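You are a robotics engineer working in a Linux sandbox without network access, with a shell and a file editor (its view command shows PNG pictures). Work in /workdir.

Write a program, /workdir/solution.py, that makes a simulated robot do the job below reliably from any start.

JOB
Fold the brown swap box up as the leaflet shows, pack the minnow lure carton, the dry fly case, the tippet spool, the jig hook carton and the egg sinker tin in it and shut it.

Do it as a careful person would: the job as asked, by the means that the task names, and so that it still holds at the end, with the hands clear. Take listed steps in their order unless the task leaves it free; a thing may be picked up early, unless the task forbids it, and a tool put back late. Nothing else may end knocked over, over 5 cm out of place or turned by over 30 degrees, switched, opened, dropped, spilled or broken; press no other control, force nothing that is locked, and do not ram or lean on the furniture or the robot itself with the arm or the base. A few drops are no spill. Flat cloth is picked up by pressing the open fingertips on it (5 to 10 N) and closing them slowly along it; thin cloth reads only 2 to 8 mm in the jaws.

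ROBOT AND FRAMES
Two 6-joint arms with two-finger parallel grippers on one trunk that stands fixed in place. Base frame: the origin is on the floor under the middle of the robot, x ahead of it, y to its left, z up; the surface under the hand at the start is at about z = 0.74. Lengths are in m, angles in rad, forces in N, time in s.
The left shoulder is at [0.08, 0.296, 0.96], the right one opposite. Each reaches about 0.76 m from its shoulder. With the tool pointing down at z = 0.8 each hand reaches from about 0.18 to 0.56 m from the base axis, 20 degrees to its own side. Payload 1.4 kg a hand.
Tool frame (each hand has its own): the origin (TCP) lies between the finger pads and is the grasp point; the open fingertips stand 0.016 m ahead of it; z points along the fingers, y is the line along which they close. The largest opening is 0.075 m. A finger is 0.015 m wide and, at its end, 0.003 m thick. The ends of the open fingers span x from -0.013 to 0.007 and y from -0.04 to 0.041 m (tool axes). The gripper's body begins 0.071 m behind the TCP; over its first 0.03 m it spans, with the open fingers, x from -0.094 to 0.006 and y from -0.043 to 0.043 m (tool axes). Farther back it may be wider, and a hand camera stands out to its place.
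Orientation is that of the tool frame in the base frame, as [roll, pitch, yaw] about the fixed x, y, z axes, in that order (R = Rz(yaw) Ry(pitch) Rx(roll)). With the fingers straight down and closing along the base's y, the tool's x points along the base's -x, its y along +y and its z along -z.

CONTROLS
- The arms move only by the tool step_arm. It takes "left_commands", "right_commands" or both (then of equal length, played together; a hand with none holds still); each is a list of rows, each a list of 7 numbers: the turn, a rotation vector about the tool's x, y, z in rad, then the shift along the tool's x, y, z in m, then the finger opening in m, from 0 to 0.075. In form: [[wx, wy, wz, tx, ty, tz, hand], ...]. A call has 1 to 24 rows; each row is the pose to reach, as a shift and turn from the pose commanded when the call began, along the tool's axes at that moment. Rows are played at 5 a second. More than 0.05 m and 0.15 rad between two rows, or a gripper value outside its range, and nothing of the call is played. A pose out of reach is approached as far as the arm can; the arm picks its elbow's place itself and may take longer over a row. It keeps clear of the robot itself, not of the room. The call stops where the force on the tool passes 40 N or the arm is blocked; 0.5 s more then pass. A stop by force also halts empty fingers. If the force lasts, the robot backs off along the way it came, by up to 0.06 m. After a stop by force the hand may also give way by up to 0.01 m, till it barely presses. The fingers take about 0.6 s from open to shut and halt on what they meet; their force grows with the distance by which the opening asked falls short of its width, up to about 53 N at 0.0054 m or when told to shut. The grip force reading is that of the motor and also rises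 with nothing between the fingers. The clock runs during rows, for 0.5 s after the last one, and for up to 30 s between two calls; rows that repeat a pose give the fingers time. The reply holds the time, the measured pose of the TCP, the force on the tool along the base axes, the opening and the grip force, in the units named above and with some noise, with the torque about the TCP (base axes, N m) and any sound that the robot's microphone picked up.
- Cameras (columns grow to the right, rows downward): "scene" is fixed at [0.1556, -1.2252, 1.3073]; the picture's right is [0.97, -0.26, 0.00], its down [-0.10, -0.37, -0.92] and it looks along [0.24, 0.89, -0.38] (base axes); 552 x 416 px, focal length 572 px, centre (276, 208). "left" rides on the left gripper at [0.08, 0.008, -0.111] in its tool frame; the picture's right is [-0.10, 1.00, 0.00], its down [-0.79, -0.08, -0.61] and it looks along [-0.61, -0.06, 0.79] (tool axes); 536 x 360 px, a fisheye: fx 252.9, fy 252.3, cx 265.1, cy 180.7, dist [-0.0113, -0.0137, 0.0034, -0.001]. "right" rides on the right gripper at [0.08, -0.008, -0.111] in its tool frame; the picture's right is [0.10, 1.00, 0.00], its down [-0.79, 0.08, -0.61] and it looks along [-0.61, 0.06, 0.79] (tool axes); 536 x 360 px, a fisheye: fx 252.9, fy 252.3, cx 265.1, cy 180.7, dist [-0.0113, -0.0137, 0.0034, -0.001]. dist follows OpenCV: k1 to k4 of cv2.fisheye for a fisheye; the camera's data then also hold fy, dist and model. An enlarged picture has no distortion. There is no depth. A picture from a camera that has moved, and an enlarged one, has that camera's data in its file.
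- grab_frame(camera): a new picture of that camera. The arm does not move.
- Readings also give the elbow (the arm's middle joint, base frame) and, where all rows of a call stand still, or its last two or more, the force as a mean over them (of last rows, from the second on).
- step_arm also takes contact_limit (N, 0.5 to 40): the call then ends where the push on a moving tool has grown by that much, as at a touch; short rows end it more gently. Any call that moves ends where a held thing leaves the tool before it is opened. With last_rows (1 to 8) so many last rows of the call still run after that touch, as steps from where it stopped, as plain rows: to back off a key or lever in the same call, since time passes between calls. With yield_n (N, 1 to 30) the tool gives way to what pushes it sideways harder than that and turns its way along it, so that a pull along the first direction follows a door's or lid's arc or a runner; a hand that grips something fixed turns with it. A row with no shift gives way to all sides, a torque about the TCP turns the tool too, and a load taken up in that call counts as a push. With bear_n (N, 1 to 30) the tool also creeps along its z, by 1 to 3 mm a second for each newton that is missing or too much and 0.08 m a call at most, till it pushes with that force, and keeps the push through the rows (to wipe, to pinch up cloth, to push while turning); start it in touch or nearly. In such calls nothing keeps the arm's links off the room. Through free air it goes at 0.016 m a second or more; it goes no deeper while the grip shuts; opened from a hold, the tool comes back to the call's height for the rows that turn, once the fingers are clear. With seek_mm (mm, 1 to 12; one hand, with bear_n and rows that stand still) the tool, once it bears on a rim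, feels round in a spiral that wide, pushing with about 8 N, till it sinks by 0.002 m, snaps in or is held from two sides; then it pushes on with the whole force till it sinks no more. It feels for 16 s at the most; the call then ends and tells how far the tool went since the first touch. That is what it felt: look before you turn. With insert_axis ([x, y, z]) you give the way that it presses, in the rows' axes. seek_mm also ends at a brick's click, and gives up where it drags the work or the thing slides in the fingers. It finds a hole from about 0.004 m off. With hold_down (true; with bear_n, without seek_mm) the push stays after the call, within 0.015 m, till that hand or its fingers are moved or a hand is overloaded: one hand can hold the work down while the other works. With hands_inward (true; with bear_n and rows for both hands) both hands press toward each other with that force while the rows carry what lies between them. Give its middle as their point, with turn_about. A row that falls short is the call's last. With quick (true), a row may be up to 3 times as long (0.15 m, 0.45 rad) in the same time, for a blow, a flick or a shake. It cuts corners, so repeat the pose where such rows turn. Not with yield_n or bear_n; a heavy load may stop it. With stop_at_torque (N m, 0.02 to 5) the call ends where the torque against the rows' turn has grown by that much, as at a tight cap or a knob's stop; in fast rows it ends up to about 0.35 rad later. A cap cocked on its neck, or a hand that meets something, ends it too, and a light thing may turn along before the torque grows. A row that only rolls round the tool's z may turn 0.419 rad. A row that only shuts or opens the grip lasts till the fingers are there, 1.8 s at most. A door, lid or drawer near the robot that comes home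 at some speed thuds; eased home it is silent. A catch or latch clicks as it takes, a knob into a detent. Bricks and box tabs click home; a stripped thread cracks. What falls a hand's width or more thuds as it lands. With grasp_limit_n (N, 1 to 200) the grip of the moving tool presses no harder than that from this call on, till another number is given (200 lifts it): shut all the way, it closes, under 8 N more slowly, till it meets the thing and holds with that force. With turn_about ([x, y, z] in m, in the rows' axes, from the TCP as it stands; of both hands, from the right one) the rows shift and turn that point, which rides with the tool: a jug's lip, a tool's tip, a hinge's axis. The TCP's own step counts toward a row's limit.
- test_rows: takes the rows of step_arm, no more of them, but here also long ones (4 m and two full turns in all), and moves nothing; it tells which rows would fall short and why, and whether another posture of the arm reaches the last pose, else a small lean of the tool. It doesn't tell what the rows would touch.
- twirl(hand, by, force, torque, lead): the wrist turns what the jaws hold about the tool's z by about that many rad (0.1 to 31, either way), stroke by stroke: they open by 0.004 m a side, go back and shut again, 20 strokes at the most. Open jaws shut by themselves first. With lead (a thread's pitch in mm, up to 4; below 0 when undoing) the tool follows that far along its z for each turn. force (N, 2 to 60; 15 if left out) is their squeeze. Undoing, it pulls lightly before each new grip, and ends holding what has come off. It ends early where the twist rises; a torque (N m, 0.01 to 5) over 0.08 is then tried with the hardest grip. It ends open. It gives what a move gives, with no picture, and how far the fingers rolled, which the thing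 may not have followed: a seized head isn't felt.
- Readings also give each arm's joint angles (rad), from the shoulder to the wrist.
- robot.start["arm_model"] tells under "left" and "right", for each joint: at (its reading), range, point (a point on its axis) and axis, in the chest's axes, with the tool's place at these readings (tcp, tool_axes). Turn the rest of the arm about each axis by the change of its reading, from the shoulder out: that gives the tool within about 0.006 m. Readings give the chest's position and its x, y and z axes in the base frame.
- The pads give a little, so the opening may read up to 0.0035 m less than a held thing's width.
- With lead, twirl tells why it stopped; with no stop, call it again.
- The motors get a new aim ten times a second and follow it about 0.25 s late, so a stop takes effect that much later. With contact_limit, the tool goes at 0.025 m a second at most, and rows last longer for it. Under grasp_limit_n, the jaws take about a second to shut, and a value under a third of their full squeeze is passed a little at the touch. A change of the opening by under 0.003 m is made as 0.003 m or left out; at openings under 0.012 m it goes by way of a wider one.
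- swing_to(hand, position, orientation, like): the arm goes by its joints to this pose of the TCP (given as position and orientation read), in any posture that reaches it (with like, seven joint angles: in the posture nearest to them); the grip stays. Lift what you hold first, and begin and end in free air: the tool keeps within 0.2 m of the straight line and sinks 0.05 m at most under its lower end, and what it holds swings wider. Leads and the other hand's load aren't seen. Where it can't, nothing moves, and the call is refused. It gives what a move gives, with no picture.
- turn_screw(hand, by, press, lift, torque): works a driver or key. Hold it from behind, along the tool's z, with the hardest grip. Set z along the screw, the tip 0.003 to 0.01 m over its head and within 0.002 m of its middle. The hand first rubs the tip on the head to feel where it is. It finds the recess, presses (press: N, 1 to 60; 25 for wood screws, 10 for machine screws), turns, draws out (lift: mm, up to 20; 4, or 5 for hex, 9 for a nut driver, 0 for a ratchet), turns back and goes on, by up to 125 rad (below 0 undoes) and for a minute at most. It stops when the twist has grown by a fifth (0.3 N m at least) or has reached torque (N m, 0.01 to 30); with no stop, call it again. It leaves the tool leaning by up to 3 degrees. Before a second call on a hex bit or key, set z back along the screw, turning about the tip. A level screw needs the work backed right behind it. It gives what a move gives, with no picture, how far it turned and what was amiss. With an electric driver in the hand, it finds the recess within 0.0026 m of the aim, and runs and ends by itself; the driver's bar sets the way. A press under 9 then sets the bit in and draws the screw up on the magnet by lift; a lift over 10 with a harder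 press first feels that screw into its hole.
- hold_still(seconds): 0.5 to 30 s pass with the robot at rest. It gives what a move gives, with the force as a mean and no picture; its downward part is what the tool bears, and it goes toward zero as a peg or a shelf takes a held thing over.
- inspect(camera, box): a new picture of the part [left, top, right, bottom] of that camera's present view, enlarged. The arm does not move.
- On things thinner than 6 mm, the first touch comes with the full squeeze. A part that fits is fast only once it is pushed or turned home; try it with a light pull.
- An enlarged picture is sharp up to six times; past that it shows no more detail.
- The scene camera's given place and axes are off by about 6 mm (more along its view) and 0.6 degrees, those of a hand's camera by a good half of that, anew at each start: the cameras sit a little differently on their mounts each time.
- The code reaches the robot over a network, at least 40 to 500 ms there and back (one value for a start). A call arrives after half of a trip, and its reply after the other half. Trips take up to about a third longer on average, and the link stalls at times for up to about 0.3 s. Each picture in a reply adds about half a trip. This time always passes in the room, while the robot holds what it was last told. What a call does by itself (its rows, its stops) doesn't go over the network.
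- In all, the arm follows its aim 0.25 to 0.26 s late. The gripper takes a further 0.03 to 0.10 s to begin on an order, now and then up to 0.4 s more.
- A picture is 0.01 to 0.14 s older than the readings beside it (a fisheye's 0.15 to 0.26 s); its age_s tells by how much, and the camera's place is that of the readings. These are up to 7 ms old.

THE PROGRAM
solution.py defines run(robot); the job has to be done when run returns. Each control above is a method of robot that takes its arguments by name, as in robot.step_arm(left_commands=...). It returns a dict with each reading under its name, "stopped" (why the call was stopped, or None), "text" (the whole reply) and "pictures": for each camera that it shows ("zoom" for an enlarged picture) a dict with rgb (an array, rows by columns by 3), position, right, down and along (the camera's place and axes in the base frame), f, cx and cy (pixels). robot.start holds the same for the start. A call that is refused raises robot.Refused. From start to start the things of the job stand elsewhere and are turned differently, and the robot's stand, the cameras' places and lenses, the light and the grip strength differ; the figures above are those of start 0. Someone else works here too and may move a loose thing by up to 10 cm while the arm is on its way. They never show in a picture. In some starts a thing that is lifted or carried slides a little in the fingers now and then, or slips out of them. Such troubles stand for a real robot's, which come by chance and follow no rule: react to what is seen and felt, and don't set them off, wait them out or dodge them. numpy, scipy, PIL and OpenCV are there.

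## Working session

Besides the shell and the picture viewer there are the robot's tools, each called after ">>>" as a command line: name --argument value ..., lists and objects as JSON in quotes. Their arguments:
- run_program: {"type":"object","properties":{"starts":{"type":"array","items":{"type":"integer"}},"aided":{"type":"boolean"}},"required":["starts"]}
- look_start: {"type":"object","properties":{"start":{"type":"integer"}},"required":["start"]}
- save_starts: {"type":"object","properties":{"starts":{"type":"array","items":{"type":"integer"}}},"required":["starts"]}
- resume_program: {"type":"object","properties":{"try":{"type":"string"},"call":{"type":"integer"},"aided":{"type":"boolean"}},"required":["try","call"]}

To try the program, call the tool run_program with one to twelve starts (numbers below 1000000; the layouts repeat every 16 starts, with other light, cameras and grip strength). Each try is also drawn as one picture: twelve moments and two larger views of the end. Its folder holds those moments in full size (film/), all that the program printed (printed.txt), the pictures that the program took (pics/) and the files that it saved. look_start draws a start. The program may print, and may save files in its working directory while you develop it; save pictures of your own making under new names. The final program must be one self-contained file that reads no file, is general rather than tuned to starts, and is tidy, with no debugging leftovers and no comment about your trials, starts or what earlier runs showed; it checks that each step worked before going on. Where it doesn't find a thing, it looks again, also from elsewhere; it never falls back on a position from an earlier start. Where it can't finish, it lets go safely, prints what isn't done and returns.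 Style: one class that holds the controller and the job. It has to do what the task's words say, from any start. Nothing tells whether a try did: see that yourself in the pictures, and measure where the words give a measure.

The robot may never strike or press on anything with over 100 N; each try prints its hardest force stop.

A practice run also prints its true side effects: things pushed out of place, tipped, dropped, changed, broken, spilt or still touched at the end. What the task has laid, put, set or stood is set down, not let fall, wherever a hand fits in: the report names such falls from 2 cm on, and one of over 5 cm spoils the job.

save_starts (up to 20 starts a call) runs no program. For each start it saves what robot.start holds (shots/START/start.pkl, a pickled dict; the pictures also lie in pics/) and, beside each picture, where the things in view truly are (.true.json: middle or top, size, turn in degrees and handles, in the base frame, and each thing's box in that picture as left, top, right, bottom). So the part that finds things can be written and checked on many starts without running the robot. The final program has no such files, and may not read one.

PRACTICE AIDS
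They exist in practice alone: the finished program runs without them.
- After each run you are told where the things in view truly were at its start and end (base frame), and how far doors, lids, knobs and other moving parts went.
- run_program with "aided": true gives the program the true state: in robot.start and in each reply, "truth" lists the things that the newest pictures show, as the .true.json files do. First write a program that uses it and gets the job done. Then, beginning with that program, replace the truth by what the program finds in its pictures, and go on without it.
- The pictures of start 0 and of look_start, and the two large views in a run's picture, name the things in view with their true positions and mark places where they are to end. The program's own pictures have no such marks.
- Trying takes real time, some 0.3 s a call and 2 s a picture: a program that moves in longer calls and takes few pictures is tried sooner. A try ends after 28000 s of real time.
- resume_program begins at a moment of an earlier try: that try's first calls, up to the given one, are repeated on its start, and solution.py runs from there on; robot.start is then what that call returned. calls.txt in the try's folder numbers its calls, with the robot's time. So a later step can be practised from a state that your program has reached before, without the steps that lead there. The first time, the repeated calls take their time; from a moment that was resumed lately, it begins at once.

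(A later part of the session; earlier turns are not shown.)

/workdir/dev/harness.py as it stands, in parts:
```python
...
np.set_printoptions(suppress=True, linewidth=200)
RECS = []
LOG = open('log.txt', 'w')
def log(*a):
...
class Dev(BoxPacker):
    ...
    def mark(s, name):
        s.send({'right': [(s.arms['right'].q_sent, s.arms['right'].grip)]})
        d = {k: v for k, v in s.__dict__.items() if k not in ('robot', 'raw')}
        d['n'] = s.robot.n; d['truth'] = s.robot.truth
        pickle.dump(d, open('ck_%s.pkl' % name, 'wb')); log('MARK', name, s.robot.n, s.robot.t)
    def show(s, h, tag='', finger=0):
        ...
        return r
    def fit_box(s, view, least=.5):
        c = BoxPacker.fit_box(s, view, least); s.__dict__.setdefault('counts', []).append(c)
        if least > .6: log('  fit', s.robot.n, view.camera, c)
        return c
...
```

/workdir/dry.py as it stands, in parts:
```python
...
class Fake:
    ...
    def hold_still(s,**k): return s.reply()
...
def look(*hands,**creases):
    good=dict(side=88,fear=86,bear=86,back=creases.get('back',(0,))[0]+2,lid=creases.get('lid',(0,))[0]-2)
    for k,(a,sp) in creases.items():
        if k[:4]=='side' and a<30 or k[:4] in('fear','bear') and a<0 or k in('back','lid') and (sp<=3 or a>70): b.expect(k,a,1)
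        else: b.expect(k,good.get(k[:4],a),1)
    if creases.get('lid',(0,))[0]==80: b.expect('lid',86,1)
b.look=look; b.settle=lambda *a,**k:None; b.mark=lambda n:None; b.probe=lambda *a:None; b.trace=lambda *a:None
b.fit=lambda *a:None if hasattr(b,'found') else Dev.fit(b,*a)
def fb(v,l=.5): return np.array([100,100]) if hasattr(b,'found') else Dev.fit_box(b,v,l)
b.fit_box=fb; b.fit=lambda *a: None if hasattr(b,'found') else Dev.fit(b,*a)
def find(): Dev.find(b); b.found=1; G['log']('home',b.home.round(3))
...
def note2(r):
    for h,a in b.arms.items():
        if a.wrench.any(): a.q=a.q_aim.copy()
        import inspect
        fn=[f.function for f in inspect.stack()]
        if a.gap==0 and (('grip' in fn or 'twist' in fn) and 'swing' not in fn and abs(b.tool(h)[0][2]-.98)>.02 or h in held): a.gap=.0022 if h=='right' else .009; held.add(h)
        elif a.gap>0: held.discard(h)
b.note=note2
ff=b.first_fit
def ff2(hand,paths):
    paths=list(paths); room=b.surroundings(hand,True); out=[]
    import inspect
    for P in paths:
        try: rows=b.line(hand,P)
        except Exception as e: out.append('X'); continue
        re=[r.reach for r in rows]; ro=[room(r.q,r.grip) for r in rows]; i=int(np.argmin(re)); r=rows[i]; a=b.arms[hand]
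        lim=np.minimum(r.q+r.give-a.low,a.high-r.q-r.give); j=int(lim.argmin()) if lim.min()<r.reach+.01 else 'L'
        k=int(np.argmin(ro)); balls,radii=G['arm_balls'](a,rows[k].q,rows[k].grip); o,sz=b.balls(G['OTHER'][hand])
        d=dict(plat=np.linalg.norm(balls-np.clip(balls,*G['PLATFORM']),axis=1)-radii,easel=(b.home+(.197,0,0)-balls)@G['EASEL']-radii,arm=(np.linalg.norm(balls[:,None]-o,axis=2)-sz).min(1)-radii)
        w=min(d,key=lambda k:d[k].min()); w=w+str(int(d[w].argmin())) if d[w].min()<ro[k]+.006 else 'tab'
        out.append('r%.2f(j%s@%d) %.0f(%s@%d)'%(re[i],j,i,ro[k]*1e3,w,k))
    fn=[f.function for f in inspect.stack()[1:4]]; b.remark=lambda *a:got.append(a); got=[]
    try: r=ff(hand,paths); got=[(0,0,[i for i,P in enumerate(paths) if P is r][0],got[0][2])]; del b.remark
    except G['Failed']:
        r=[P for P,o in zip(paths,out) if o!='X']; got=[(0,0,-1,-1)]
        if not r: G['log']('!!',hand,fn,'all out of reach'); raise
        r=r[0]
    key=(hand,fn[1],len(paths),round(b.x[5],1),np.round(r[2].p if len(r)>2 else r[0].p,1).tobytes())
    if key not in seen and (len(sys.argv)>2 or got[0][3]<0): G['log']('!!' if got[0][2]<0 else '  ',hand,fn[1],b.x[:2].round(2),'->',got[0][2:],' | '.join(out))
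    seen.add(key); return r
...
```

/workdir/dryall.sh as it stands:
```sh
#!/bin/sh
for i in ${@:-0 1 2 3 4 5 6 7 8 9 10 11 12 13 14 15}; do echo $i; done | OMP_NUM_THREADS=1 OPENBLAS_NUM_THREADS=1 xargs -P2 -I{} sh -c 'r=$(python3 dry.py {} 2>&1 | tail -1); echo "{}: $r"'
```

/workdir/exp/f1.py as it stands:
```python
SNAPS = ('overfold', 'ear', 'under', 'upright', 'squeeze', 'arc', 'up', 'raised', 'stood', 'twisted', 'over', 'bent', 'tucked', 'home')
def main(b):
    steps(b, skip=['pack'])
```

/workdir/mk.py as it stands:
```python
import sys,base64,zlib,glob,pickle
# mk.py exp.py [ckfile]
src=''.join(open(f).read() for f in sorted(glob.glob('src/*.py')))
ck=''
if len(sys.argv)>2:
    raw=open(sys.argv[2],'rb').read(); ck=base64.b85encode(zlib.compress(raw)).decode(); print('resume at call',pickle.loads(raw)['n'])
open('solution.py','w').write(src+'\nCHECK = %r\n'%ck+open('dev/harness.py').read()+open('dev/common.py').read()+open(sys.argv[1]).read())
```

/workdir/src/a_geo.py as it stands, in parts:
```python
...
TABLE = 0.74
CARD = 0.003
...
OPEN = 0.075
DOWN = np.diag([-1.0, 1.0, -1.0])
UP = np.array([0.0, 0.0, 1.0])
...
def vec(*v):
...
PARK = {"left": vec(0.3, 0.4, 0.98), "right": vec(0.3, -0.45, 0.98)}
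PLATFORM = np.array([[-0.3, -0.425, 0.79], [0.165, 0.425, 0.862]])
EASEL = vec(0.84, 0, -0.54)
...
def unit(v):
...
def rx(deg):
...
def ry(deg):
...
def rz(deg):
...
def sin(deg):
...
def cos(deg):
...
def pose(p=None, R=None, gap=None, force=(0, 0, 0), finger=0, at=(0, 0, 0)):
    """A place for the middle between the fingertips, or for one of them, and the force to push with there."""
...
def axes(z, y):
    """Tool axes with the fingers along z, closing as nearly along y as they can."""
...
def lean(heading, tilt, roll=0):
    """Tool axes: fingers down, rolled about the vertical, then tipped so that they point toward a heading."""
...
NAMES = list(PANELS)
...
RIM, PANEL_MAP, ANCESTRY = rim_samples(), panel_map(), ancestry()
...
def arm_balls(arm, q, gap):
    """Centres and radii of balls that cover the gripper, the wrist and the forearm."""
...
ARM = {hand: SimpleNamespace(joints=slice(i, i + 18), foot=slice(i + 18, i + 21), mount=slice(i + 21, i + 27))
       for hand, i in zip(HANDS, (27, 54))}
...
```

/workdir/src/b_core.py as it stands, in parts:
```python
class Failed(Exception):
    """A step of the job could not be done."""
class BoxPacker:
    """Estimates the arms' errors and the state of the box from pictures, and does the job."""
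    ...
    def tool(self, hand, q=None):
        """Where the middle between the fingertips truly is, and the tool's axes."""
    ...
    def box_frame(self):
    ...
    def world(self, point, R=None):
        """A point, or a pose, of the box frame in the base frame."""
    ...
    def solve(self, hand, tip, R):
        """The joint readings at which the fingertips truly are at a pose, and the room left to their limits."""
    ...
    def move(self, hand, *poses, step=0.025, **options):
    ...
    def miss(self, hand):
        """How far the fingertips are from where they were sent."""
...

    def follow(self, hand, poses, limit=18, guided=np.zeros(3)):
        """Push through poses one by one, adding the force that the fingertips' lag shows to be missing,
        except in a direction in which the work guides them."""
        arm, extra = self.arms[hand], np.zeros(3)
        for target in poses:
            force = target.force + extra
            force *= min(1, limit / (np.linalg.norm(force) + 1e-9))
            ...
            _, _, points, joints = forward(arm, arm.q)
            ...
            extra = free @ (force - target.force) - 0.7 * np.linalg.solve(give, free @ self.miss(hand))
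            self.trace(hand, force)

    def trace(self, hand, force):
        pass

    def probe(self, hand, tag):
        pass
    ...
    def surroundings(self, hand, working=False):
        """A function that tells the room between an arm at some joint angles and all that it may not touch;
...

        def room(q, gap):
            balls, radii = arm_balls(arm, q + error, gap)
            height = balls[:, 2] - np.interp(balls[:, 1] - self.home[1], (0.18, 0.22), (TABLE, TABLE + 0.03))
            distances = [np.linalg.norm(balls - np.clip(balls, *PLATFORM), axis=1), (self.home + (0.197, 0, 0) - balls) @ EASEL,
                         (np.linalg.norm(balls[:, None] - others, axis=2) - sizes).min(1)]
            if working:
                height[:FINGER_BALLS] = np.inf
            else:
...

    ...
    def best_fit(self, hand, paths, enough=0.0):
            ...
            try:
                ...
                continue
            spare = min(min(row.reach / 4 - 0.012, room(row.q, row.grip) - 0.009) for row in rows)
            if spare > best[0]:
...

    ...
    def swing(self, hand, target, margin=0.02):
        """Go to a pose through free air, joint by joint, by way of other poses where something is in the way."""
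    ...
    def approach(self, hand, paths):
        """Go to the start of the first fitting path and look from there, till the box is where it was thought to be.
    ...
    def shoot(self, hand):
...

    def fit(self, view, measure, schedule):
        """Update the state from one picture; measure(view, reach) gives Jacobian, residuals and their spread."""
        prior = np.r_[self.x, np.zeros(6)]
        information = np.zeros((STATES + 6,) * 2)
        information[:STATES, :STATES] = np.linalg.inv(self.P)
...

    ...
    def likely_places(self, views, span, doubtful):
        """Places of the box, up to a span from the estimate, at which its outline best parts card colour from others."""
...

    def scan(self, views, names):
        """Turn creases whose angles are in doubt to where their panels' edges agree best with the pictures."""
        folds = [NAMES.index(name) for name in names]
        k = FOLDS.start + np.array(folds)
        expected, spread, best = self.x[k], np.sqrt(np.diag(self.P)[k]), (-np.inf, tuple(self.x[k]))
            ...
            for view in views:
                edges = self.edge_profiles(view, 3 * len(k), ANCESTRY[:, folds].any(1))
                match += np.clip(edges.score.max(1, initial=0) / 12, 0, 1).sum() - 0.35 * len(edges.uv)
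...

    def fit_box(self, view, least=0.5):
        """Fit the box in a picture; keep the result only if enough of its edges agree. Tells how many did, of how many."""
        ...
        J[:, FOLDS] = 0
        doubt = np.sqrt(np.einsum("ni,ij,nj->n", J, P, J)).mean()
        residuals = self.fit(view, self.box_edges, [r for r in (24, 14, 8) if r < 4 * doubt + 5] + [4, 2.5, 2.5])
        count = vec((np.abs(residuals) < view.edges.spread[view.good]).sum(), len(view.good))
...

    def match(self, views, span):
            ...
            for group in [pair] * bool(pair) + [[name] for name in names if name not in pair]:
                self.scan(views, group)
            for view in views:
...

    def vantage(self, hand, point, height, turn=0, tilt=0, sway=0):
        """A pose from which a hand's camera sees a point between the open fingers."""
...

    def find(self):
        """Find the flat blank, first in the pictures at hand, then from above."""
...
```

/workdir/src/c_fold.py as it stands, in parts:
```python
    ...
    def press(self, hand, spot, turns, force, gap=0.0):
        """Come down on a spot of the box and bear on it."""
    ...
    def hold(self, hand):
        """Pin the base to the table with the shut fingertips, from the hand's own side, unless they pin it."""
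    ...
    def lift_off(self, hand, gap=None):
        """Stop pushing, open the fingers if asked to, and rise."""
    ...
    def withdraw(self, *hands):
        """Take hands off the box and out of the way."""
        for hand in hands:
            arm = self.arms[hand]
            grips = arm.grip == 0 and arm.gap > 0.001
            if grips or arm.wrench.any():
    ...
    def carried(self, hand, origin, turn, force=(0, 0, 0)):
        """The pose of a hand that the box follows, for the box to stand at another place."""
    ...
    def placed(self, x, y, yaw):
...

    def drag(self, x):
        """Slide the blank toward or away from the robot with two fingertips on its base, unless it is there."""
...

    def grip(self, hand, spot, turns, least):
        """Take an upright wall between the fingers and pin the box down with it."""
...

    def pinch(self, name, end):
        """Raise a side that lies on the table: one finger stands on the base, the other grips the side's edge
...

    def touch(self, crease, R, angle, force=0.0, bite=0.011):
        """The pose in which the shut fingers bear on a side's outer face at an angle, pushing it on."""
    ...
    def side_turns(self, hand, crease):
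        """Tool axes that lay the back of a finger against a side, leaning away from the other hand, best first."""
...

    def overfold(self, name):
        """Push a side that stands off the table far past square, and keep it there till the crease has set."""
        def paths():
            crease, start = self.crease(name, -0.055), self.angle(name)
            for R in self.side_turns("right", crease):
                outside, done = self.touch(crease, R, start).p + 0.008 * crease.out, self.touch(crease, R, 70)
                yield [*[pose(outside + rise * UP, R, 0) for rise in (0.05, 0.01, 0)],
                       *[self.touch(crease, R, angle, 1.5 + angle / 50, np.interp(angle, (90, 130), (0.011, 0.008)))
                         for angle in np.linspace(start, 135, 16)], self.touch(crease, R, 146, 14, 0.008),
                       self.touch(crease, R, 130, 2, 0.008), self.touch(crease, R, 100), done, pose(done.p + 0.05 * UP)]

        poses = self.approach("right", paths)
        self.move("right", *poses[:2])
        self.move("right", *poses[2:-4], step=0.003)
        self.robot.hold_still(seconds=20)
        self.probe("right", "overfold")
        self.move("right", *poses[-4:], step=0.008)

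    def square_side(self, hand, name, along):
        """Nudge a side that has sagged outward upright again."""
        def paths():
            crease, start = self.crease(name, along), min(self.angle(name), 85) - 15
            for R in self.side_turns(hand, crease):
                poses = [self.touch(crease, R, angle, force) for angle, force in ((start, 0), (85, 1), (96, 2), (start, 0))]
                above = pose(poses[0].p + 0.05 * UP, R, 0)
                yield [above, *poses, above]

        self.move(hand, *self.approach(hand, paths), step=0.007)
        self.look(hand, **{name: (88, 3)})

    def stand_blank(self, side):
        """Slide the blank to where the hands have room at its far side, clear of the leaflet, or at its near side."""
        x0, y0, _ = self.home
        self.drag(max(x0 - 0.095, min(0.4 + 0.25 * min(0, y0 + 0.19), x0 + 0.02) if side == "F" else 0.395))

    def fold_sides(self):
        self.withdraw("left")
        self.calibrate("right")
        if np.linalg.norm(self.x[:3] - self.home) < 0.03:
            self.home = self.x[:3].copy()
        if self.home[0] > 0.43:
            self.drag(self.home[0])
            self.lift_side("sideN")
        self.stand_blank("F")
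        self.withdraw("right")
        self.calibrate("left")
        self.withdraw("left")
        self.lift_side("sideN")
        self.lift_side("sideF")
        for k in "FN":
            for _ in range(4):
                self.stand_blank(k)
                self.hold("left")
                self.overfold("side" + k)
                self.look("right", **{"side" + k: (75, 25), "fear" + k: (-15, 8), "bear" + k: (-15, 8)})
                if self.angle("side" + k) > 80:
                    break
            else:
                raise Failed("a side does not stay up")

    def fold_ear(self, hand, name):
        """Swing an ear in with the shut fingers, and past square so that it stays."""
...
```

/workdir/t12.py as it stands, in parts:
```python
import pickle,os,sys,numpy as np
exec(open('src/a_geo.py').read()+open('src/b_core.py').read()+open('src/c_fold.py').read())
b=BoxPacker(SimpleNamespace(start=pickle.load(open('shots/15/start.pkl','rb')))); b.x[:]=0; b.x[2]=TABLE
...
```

View /workdir/runs/050_start7/film.png

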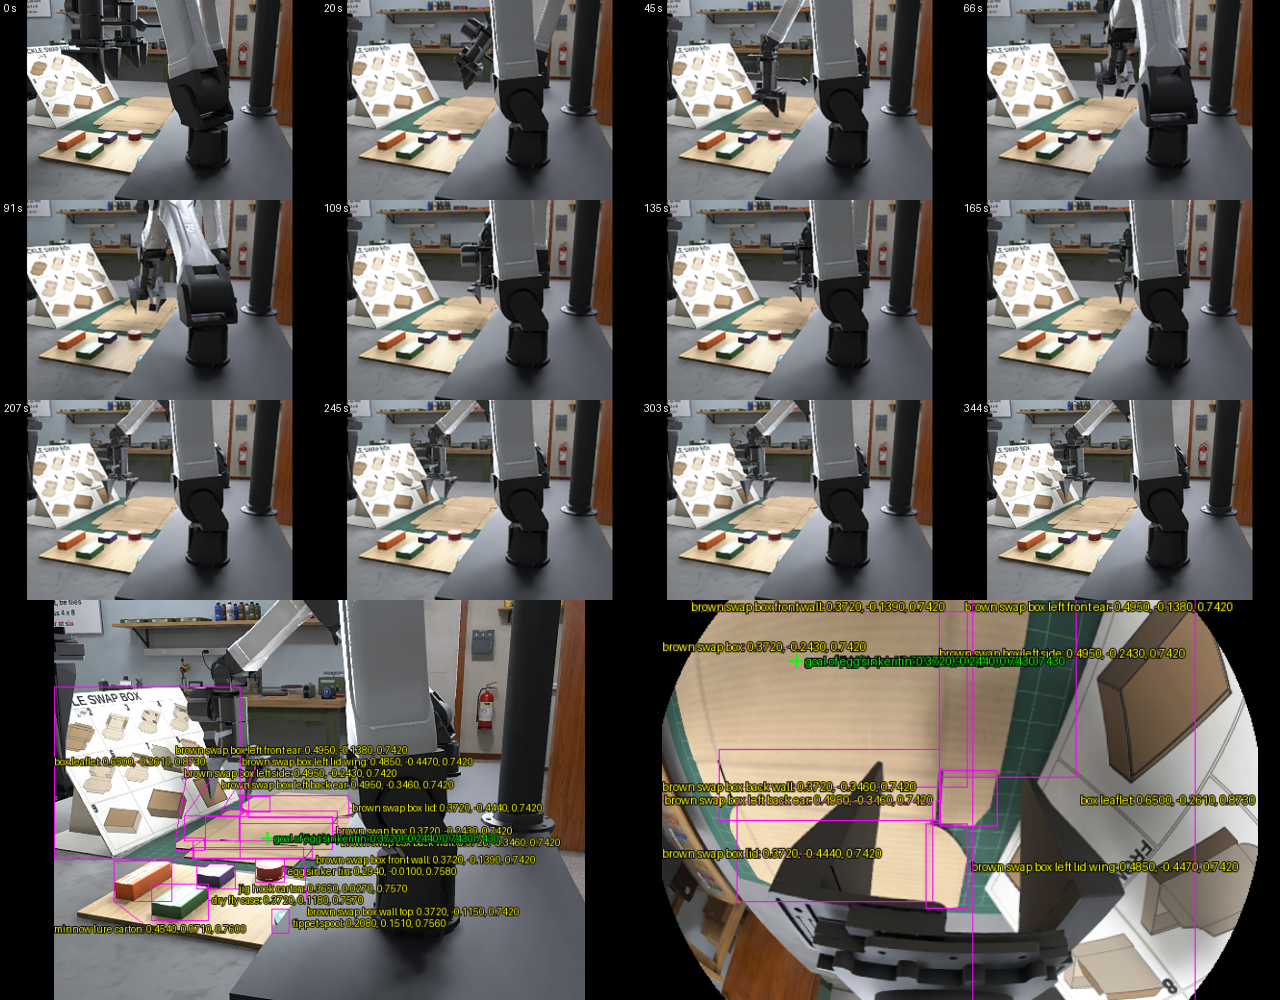

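```bash
cd /workdir && python3 - <<'E'
import re
def sub(path, old, new):
    s = open(path).read(); assert s.count(old) == 1, (path, s.count(old), old[:60]); open(path, 'w').write(s.replace(old, new))
def between(path, a, b, new):
    s = open(path).read(); i = s.index(a); j = s.index(b, i); open(path, 'w').write(s[:i] + new + s[j:])
open('ed.py', 'w').write('''def sub(path, old, new):
    s = open(path).read(); assert s.count(old) == 1, (path, s.count(old), old[:60]); open(path, 'w').write(s.replace(old, new))
def between(path, a, b, new):
    s = open(path).read(); assert s.count(a) == 1, (path, s.count(a), a); i = s.index(a); j = s.index(b, i + 1) if b else len(s); open(path, 'w').write(s[:i] + new + s[j:])
A, B, C, D, E, F = ['src/' + n + '.py' for n in ('a_geo', 'b_core', 'c_fold', 'd_lid', 'e_pack', 'f_job')]
''')
B = 'src/b_core.py'; C = 'src/c_fold.py'
sub(B, '''        def room(q, gap):
            balls, radii = arm_balls(arm, q + error, gap)
            height = balls[:, 2] - np.interp(balls[:, 1] - self.home[1], (0.18, 0.22), (TABLE, TABLE + 0.03))
            distances = [np.linalg.norm(balls - np.clip(balls, *PLATFORM), axis=1), (self.home + (0.197, 0, 0) - balls) @ EASEL,
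                         (np.linalg.norm(balls[:, None] - others, axis=2) - sizes).min(1)]
''', '''        def room(q, gap, give=0):
            balls, radii = arm_balls(arm, q + error, gap)
            asked = arm_balls(arm, q + give, gap)[0] if np.any(give) else balls
            height = balls[:, 2] - np.interp(balls[:, 1] - self.home[1], (0.18, 0.22), (TABLE, TABLE + 0.03))
            distances = [np.linalg.norm(b - np.clip(b, *PLATFORM), axis=1) for b in (balls, asked)]
            distances += [(self.home + (0.197, 0, 0) - balls) @ EASEL, (np.linalg.norm(balls[:, None] - others, axis=2) - sizes).min(1)]
''')
sub(B, "room(row.q, row.grip) - 0.009)", "room(row.q, row.grip, row.give) - 0.009)")
sub(B, '''    def fit(self, view, measure, schedule):
        """Update the state from one picture; measure(view, reach) gives Jacobian, residuals and their spread."""
        prior = np.r_[self.x, np.zeros(6)]
''', '''    def fit(self, view, measure, schedule, place=None):
        """Update the state from one picture; measure(view, reach) gives Jacobian, residuals and their spread.
        The search may begin with the box at another place."""
        prior = np.r_[self.x, np.zeros(6)]
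        if place is not None:
            self.x[[0, 1, 5]] = place
''')
sub(B, "def fit_box(self, view, least=0.5):", "def fit_box(self, view, least=0.5, place=None):")
sub(B, "doubt = np.sqrt(np.einsum(\"ni,ij,nj->n\", J, P, J)).mean()", "doubt = np.sqrt(np.einsum(\"ni,ij,nj->n\", J, P, J)).mean() if place is None else 2")
sub(B, "+ [4, 2.5, 2.5])", "+ [4, 2.5, 2.5], place)")
sub(B, '''    def scan(self, views, names):
        """Turn creases whose angles are in doubt to where their panels' edges agree best with the pictures."""
        folds = [NAMES.index(name) for name in names]
''', '''    def scan(self, views, names, later):
        """Turn creases whose angles are in doubt to where their panels' edges agree best with the pictures;
        the panels on creases that are to be scanned later are left out."""
        folds = [NAMES.index(name) for name in names]
        panels = ANCESTRY[:, folds].any(1) & ~ANCESTRY[:, [NAMES.index(name) for name in later if NAMES.index(name) > folds[-1]]].any(1)
''')
sub(B, "3 * len(k), ANCESTRY[:, folds].any(1))", "3 * len(k), panels)")
sub(B, "self.scan(views, group)", "self.scan(views, group, names)")
sub(B, '''            for hand in hands:
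                self.swing(hand, self.vantage(hand, self.world((0, 0.06 * attempt - 0.03, 0)), 0.2))
''', '''            for hand in hands:
                self.oversee(hand, self.world((0, 0.06 * attempt - 0.03, 0)), 0.14)
''')
between(B, "    def vantage(self", "    def find(self)", '''    def oversee(self, hand, point, least, turn=0, tilt=0, sway=0):
        """Go to the nearest pose in free air, from some distance on, in which a hand's camera has a point between
        the open fingers. Tells whether there is one."""
        room, (x, y, _) = self.surroundings(hand), point - self.arms[hand].points[0]
        for distance in least + np.arange(0, 0.13, 0.02):
            steep = max(tilt, np.clip((math.hypot(x, y) + 0.5 * distance - 0.48) / 0.0045, 0, 50))
            R = rz(math.degrees(math.atan2(y, x))) @ ry(-steep) @ rx(sway) @ rz(turn) @ DOWN
            q, reach = self.solve(hand, point - distance * R[:, 2], R)
            if reach > 0.03 and room(q, OPEN) > 0.03:
                try:
                    self.swing(hand, pose(point - distance * R[:, 2], R, OPEN))
                    return True
                except Failed:
                    pass
        return False

    def calibrate(self, hand):
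        """Learn an arm's errors from pictures of the blank in several postures."""
        mount, agreed, side = ARM[hand].mount, 0, np.sign(PARK[hand][1])
        for x, y, distance, turn, tilt, sway in (
                (-.02, 0, .13, 0, 0, 0), (-.02, -.02, .08, 60, 20, 25), (0, .03, .08, 95, 10, -25), (.06, .03, .13, 0, 40, 0),
                (0, .01, .06, -50, 20, -30), (-.03, .05, .1, -90, 0, 20), (-.03, .03, .04, 0, 10, 0), (.02, .07, .07, -60, 0, 0),
                (.02, .07, .07, 60, 0, 0), (.04, .05, .1, 20, 0, -20), (.04, .05, .1, -20, 0, 20)):
            if agreed < 7 and self.oversee(hand, self.world((x, side * y, 0)), distance, turn, tilt, sway):
                view = self.shoot(hand)
                self.fit(view, self.finger_edges, [14, 8, 4, 2, 2] if self.P[mount, mount][4, 4] > 0.001 ** 2 else [2, 2])
                for attempt in range(2):
                    places = itertools.chain([None], (place for _ in [0] for place in self.likely_places([view], 0.04, [])))
                    counts = (self.fit_box(view, 0.7, place) for place in places)
                    if any(agree > max(40, 0.7 * count) for agree, count in counts):
                        agreed += 1
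                        break
                    if attempt == 0:
                        self.look()
        if agreed < 3:
            raise Failed("the %s hand's camera does not make out the blank" % hand)

''')
sub(B, '''                for attempt in range(2):
                    places = itertools.chain([None], (place for _ in [0] for place in self.likely_places([view], 0.04, [])))
                    counts = (self.fit_box(view, 0.7, place) for place in places)
                    if any(agree > max(40, 0.7 * count) for agree, count in counts):
                        agreed += 1
                        break
                    if attempt == 0:
                        self.look()
''', '''                if agrees():
                    agreed += 1
                else:
                    self.look()
                    agreed += any(map(agrees, [None] + self.likely_places([view], 0.04, [])))
''')
sub(B, '''        mount, agreed, side = ARM[hand].mount, 0, np.sign(PARK[hand][1])
''', '''        def agrees(place=None):
            agree, count = self.fit_box(view, 0.7, place)
            return agree >= max(30, 0.7 * count)

        mount, agreed, side = ARM[hand].mount, 0, np.sign(PARK[hand][1])
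''')
between(C, "    def drag(self, x):", "    def grip(self", '''    def drag(self, low, high):
        """Slide the blank, with two fingertips on its base, to within some distances from the robot, unless it is there."""
        goal = vec((low + high) / 2, self.home[1] - 0.003, self.x[2])
        for _ in range(5):
            if low < self.x[0] < high and abs(self.x[1] - goal[1]) < 0.015:
                return
            self.withdraw("left")
            if self.arms["right"].wrench.any():
                self.lift_off("right")
            self.press("right", (0, -0.02, 0.002), [lean(0, tilt) for tilt in (5, 20, 35)], 12, 0.07)
            here, turn = self.box_frame()
            push, count = 5 * unit(goal - here) - 12 * UP, 2 + int(np.linalg.norm(goal - here) / 0.02)
            self.follow("right", [self.carried("right", place, turn, push) for place in [*np.linspace(here, goal, count)[1:], goal]], 16, UP)
            self.placed(*(here + self.tool("right")[0] - self.world((0, -0.02, 0)))[:2], math.degrees(self.x[5]))
            self.move("right", pose(self.tool("right")[0]))
            self.lift_off("right")
            self.look("right")
        raise Failed("the blank does not slide")

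''')
between(C, "    def pinch(self", "    def touch(self", '''    def pinch(self, name, squeeze):
        """Raise a side a stage farther off the table: one finger stands on the base, the other grips the side's edge
        against it, and the hand rolls about the first."""
        inset, length, weight, start = 0.026, 0.043, 31, max(0.0, self.angle(name))
        dip, end, rest = (-3.5, 26, 7) if start < 4 else (-3, 42, 18) if start < 13 else (0, 72, 40)

        def path(outer, along):
            def straddle(span, roll, force, gap=None, rise=0.0):
                R = axes(-crease.onward(roll), outer * crease.radial(roll))
                return pose(crease.point - inset * crease.out + rise * UP, R, gap or span, -force * UP, at=(0, -outer * span / 2, 0))

            crease, span, bite = self.crease(name, along), inset + length * cos(start), length * sin(start)
            wide = min(OPEN, span + 0.008)
            poses = [straddle(wide, 0, 0, rise=0.045), straddle(wide, 0, 0, rise=0.012 + bite), straddle(wide, dip, 0, rise=0.008),
                     straddle(wide, dip, 1), straddle(wide, dip, weight), straddle(span, dip, weight, span - 0.025)]
            for angle in np.linspace(start, end, 9)[1:]:
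                x, z = inset + length * cos(angle), length * sin(angle) - CARD
                span = math.sqrt(x * x + z * z - bite * bite)
                roll = math.degrees(math.atan2(z, x) - math.atan2(bite, span))
                poses.append(straddle(span, roll, weight, span - 0.025))
            return poses + [straddle(wide, 0.3 * roll, weight / 2), straddle(wide, 0, 0, rise=0.002), straddle(wide, 0, 0, rise=0.055)]

        first, raised = 1 if name == "sideF" else -1, False
        poses = self.approach("right", lambda: (path(outer, along) for along in (-0.055, -0.03) for outer in (first, -first)))
        self.reach("right", *poses[1:3], step=0.01)
        self.move("right", poses[3], poses[3], step=0.003)
        if self.move("right", poses[4], step=0.003) and self.move("right", *[poses[5]] * 6, step=0.003, grasp_limit_n=squeeze):
            self.move("right", *poses[6:-3], step=0.003)
            self.probe("right", "pinch")
            raised = self.arms["right"].gap > poses[-4].gap + 0.012
            self.robot.hold_still(seconds=10 if raised and end > 50 else 0.5)
            self.move("right", *poses[-3:-1], step=0.004)
        self.move("right", poses[-1], grasp_limit_n=200)
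        self.look("right", **{name: (rest, 3 + rest / 8) if raised else (start + 2, 3 + rest / 5)})
        return raised

    def lift_side(self, name, least):
        """Pinch a side up till it rests at an angle, squeezing harder where it slips."""
        squeeze = 17
        for _ in range(8):
            if self.angle(name) > least:
                return
            self.withdraw("left")
            if not self.pinch(name, squeeze):
                squeeze = min(squeeze + 3, 23)
        raise Failed("a side does not come off the table")

''')
sub(C, '''        poses = self.approach("right", paths)
        self.move("right", *poses[:2])
        self.move("right", *poses[2:-4], step=0.003)
        self.robot.hold_still(seconds=20)
        self.probe("right", "overfold")
        self.move("right", *poses[-4:], step=0.008)
''', '''        poses = self.approach("right", paths)
        self.move("right", *poses[:2])
        self.reach("right", poses[2], step=0.005, within=0.002)
        self.move("right", *poses[3:12], step=0.003)
        self.probe("right", "half")
        if np.linalg.norm(self.miss("right")) > 0.024:
            self.move("right", *poses[2::-1], step=0.008)
            self.look("right", **{name: (self.angle(name) + 8, 12)})
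            return
        self.move("right", *poses[12:-4], step=0.003)
        self.robot.hold_still(seconds=20)
        self.probe("right", "overfold")
        pressed = np.linalg.norm(self.miss("right")) < 0.015
        self.move("right", *poses[-4:], step=0.008)
        ears = (-12, 5) if pressed else (-4, 5)
        self.look("right", **{name: (86, 5) if pressed else (60, 18), "fear" + name[-1]: ears, "bear" + name[-1]: ears})
''')
between(C, "    def stand_blank(self", "    def fold_ear(self", '''    def stand_blank(self, side):
        """Slide the blank to where the hands have room at its far side, clear of the leaflet, or at its near side."""
        x0, y0, _ = self.home
        far = max(x0 - 0.09, min(0.41 + 0.25 * min(0, y0 + 0.19), x0 + 0.025))
        self.drag(*((max(far - 0.03, x0 - 0.11), far) if side == "F" else (0.388, min(0.415, x0 + 0.055))))

    def fold_sides(self):
        self.withdraw("left")
        self.calibrate("right")
        if np.linalg.norm(self.x[:3] - self.home) < 0.03:
            self.home = self.x[:3].copy()
        if self.home[0] > 0.43:
            self.drag(self.home[0] - 0.025, self.home[0] + 0.015)
            self.lift_side("sideN", 13)
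        self.stand_blank("F")
        self.withdraw("right")
        self.calibrate("left")
        for k in "FN":
            for _ in range(4):
                self.stand_blank(k)
                self.lift_side("side" + k, 28)
                self.hold("left")
                self.overfold("side" + k)
                if self.angle("side" + k) > 80:
                    break
            else:
                raise Failed("a side does not stay up")

''')
sub('dev/harness.py', '''    def fit_box(s, view, least=.5):
        c = BoxPacker.fit_box(s, view, least)''', '''    def fit_box(s, view, least=.5, place=None):
        c = BoxPacker.fit_box(s, view, least, place)''')
sub('dev/harness.py', "log('MARK', name, s.robot.n, s.robot.t)", "log('MARK', name, s.robot.n, s.robot.t, 'real %.0f cpu %.0f' % (time.time() - T0, time.process_time()))")
sub('dev/harness.py', "RECS = []", "RECS = []; T0 = time.time()")
sub('dry.py', "def fb(v,l=.5): return np.array([100,100]) if hasattr(b,'found') else Dev.fit_box(b,v,l)", "def fb(v,l=.5,p=None): return np.array([100,100]) if hasattr(b,'found') else Dev.fit_box(b,v,l)")
sub('dry.py', "if k[:4]=='side' and a<30", "if k[:4]=='side' and a<50")
sub('dry.py', "        elif a.gap>0: held.discard(h)", "        elif a.gap>0: held.discard(h)\n        if 'pinch' in fn and h=='right' and a.wrench.any() and a.grip<.047: a.gap=a.grip+.024")
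sub('dry.py', "ro=[room(r.q,r.grip) for r in rows]", "ro=[room(r.q,r.grip,r.give) for r in rows]")
sub('dry.py', "b.look=look;", "b.miss=lambda h:np.zeros(3); b.look=look;")
E
sed -i "s/SNAPS = ('overfold',/SNAPS = ('half', 'overfold',/" exp/f1.py; python3 mk.py exp/f1.py && sh dryall.sh
```

```text
1: dry ok 342 calls 747 s
0: dry ok 335 calls 733 s
3: dry ok 338 calls 744 s
2: dry ok 355 calls 761 s
4: dry ok 324 calls 712 s
5: dry ok 334 calls 726 s
7: dry ok 357 calls 785 s
6: dry ok 333 calls 728 s
9: dry ok 357 calls 785 s
8: dry ok 342 calls 746 s
10: dry ok 357 calls 787 s
11: dry ok 329 calls 736 s
12: dry ok 343 calls 755 s
13: dry ok 334 calls 727 s
15: dry ok 323 calls 698 s
14: dry ok 385 calls 826 s
```

```bash
cd /workdir && python3 rc.py 050 15 137 143; python3 rc.py 050 15 151 155; python3 rc.py 050 8 184 188; grep -l "def overfold" runs/03[2-4]*/solution.py; grep -n -A22 "def overfold" runs/033*/solution.py | head -50
```

```text
137 tip [ 552.9 -151.2   16.6] cmd- [ -4.  -1. -11.] z [-0.07  0.5  -0.86] yz 4.7 dq [-3. 20.  7. -9. -8. -5.] F [1.9 0.5 2. ] ff [0. 0. 0.] gap 0.0
138 tip [ 518.7 -149.4   31. ] cmd- [-35.   0.   3.] z [-0.04  0.5  -0.86] yz 2.9 dq [ 11. -16.  24. 106. -10.  27.] F [11.4  0.2 -1.2] ff [ -7.8   0.1 -11.6] gap 0.0
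139 tip [ 471.6 -149.3   21.6] cmd- [-86. -18. -27.] z [-0.07  0.49 -0.87] yz 5.0 dq [ 15.  58.  71. 194.  23.  39.] F [13.   1.8  5.5] ff [ -7.8   0.1 -11.6] gap 0.0
143 tip [ 520.  -154.8   77.5] cmd- [ 3.  0. 13.] z [-0.07  0.49 -0.87] yz 5.3 dq [ -1. -26.  -5.  10.  -0.  -5.] F [ 0.1  1.4 -2.4] ff [0. 0. 0.] gap 0.0
151 tip [ 234.4 -144.9   12.6] cmd- [-1. -2. -3.] z [ 0.08  0.49 -0.87] yz -4.5 dq [-1. 12.  3. -6.  4. -2.] F [ 1.5 -0.3 -0.1] ff [0. 0. 0.] gap 0.0
152 tip [ 260.1 -145.1   28.2] cmd- [49.  5. 14.] z [ 0.01  0.5  -0.87] yz -0.1 dq [ -22.   -6.  -37. -102.   58.  -42.] F [-5.9 -0.3  0.4] ff [  7.8  -0.2 -11.6] gap 0.0
153 tip [ 279.8 -166.1    6.8] cmd- [81. 10. 19.] z [-0.03  0.43 -0.9 ] yz 2.6 dq [ -18.    0.  -54. -205.   84.  -45.] F [-11.6  -1.4   5.3] ff [  7.8  -0.2 -11.6] gap 0.0
184 tip [ 239.  -311.9   13.9] cmd- [-3.  1. -4.] z [ 0.16  0.5  -0.85] yz -4.5 dq [  6.  18.   5. -15.   5.   8.] F [-1.5 -0.8  3.6] ff [0. 0. 0.] gap 0.0
185 tip [ 307.8 -311.7   38.1] cmd- [3. 1. 1.] z [ 0.23  0.5  -0.83] yz -9.6 dq [  7.   6. -10.  -1.  -3.  12.] F [-4.5  1.4  1.5] ff [  7.8   0.6 -11.6] gap 0.0
186 tip [ 370.7 -317.6   30.3] cmd- [ 5. -1. -1.] z [ 0.31  0.46 -0.84] yz -15.3 dq [  3.  14. -15.  -5.   4.   5.] F [-4.1 -0.3  1.4] ff [  7.8   0.6 -11.6] gap 0.0
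runs/033_start15/solution.py
runs/034_start15/solution.py
826:    def overfold(self, hand, name, along, force=14):
827-        """Push a side that stands off the table far past square, and keep it there till the crease has set."""
828-        crease, start = self.crease(name, along), self.angle(name)
829-
830-        def path(R):
831-            def against(angle, force=0.0):
832-                return self.touch(crease, 0.043, R, angle, force, np.interp(angle, (90, 130), (0.011, 0.008)))
833-
834-            outside = against(start).p + 0.008 * crease.out
835-            return [pose(outside + 0.05 * UP, R, 0), pose(outside + 0.01 * UP), pose(outside)] + \
836-                [against(angle, 1.5 + angle / 50) for angle in np.linspace(start, 135, 16)] + \
837-                [against(146, force), against(130, 2), against(100), against(70), pose(against(70).p + 0.05 * UP)]
838-
839-        poses = self.first_fit(hand, map(path, self.side_grips(hand, crease)))
840-        self.move(hand, *poses[:2])
841-        self.move(hand, *poses[2:20], step=0.003)
842-        self.robot.hold_still(seconds=20)
843-        self.probe(hand, "overfold")
844-        self.move(hand, *poses[20:], step=0.008)
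845-
846-    def square_side(self, hand, name, along):
847-        """Nudge a side that has sagged outward upright again."""
848-        crease, start = self.crease(name, along), min(self.angle(name), 85) - 15
```

```bash
cd /workdir && python3 - <<'E'
from ed import *
sub(B, '''    def follow(self, hand, poses, limit=18, guided=np.zeros(3)):
        """Push through poses one by one, adding the force that the fingertips' lag shows to be missing,
        except in a direction in which the work guides them."""''', '''    def follow(self, hand, poses, limit=18, guided=np.zeros(3), lost=np.inf):
        """Push through poses one by one, adding the force that the fingertips' lag shows to be missing,
        except in a direction in which the work guides them. Tells whether they kept within a distance."""''')
sub(B, '''            self.trace(hand, force)

''', '''            self.trace(hand, force)
            if np.linalg.norm(self.miss(hand)) > lost:
                return False
        return True

''')
between(C, "    def overfold(self", "    def square_side", '''    def overfold(self, name):
        """Push a side that stands off the table far past square, and keep it there till the crease has set."""
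        def paths():
            crease, start = self.crease(name, -0.055), self.angle(name)
            for R in self.side_turns("right", crease):
                outside, done = self.touch(crease, R, start).p + 0.008 * crease.out, self.touch(crease, R, 70)
                yield [*[pose(outside + rise * UP, R, 0) for rise in (0.05, 0.01, 0)], self.touch(crease, R, start, 1),
                       *[self.touch(crease, R, angle, np.interp(angle - start, (0, 20), (1.5, 6)), np.interp(angle, (70, 130), (0.014, 0.008)))
                         for angle in np.arange(start + 4, 136, 7)], self.touch(crease, R, 146, 14, 0.008),
                       self.touch(crease, R, 130, 2, 0.008), self.touch(crease, R, 100), done, pose(done.p + 0.05 * UP)]

        poses = self.approach("right", paths)
        self.move("right", *poses[:2])
        self.reach("right", poses[2], step=0.005, within=0.002)
        self.move("right", poses[3], step=0.003)
        if self.follow("right", poses[4:-5], 13, lost=0.025):
            self.move("right", poses[-5], step=0.003)
            self.robot.hold_still(seconds=20)
            self.probe("right", "overfold")
            self.move("right", *poses[-4:], step=0.008)
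            self.look("right", **{name: (84, 8), "fear" + name[-1]: (-12, 5), "bear" + name[-1]: (-12, 5)})
        else:
            self.probe("right", "half")
            self.move("right", pose(self.tool("right")[0]), step=0.005)
            self.lift_off("right")
            self.look("right", **{name: (self.angle(name) + 10, 14)})

''')
E
python3 mk.py exp/f1.py && sh dryall.sh 15 7 14 8
```

```text
7: dry ok 385 calls 801 s
15: dry ok 351 calls 714 s
8: dry ok 370 calls 761 s
14: dry ok 413 calls 841 s
```

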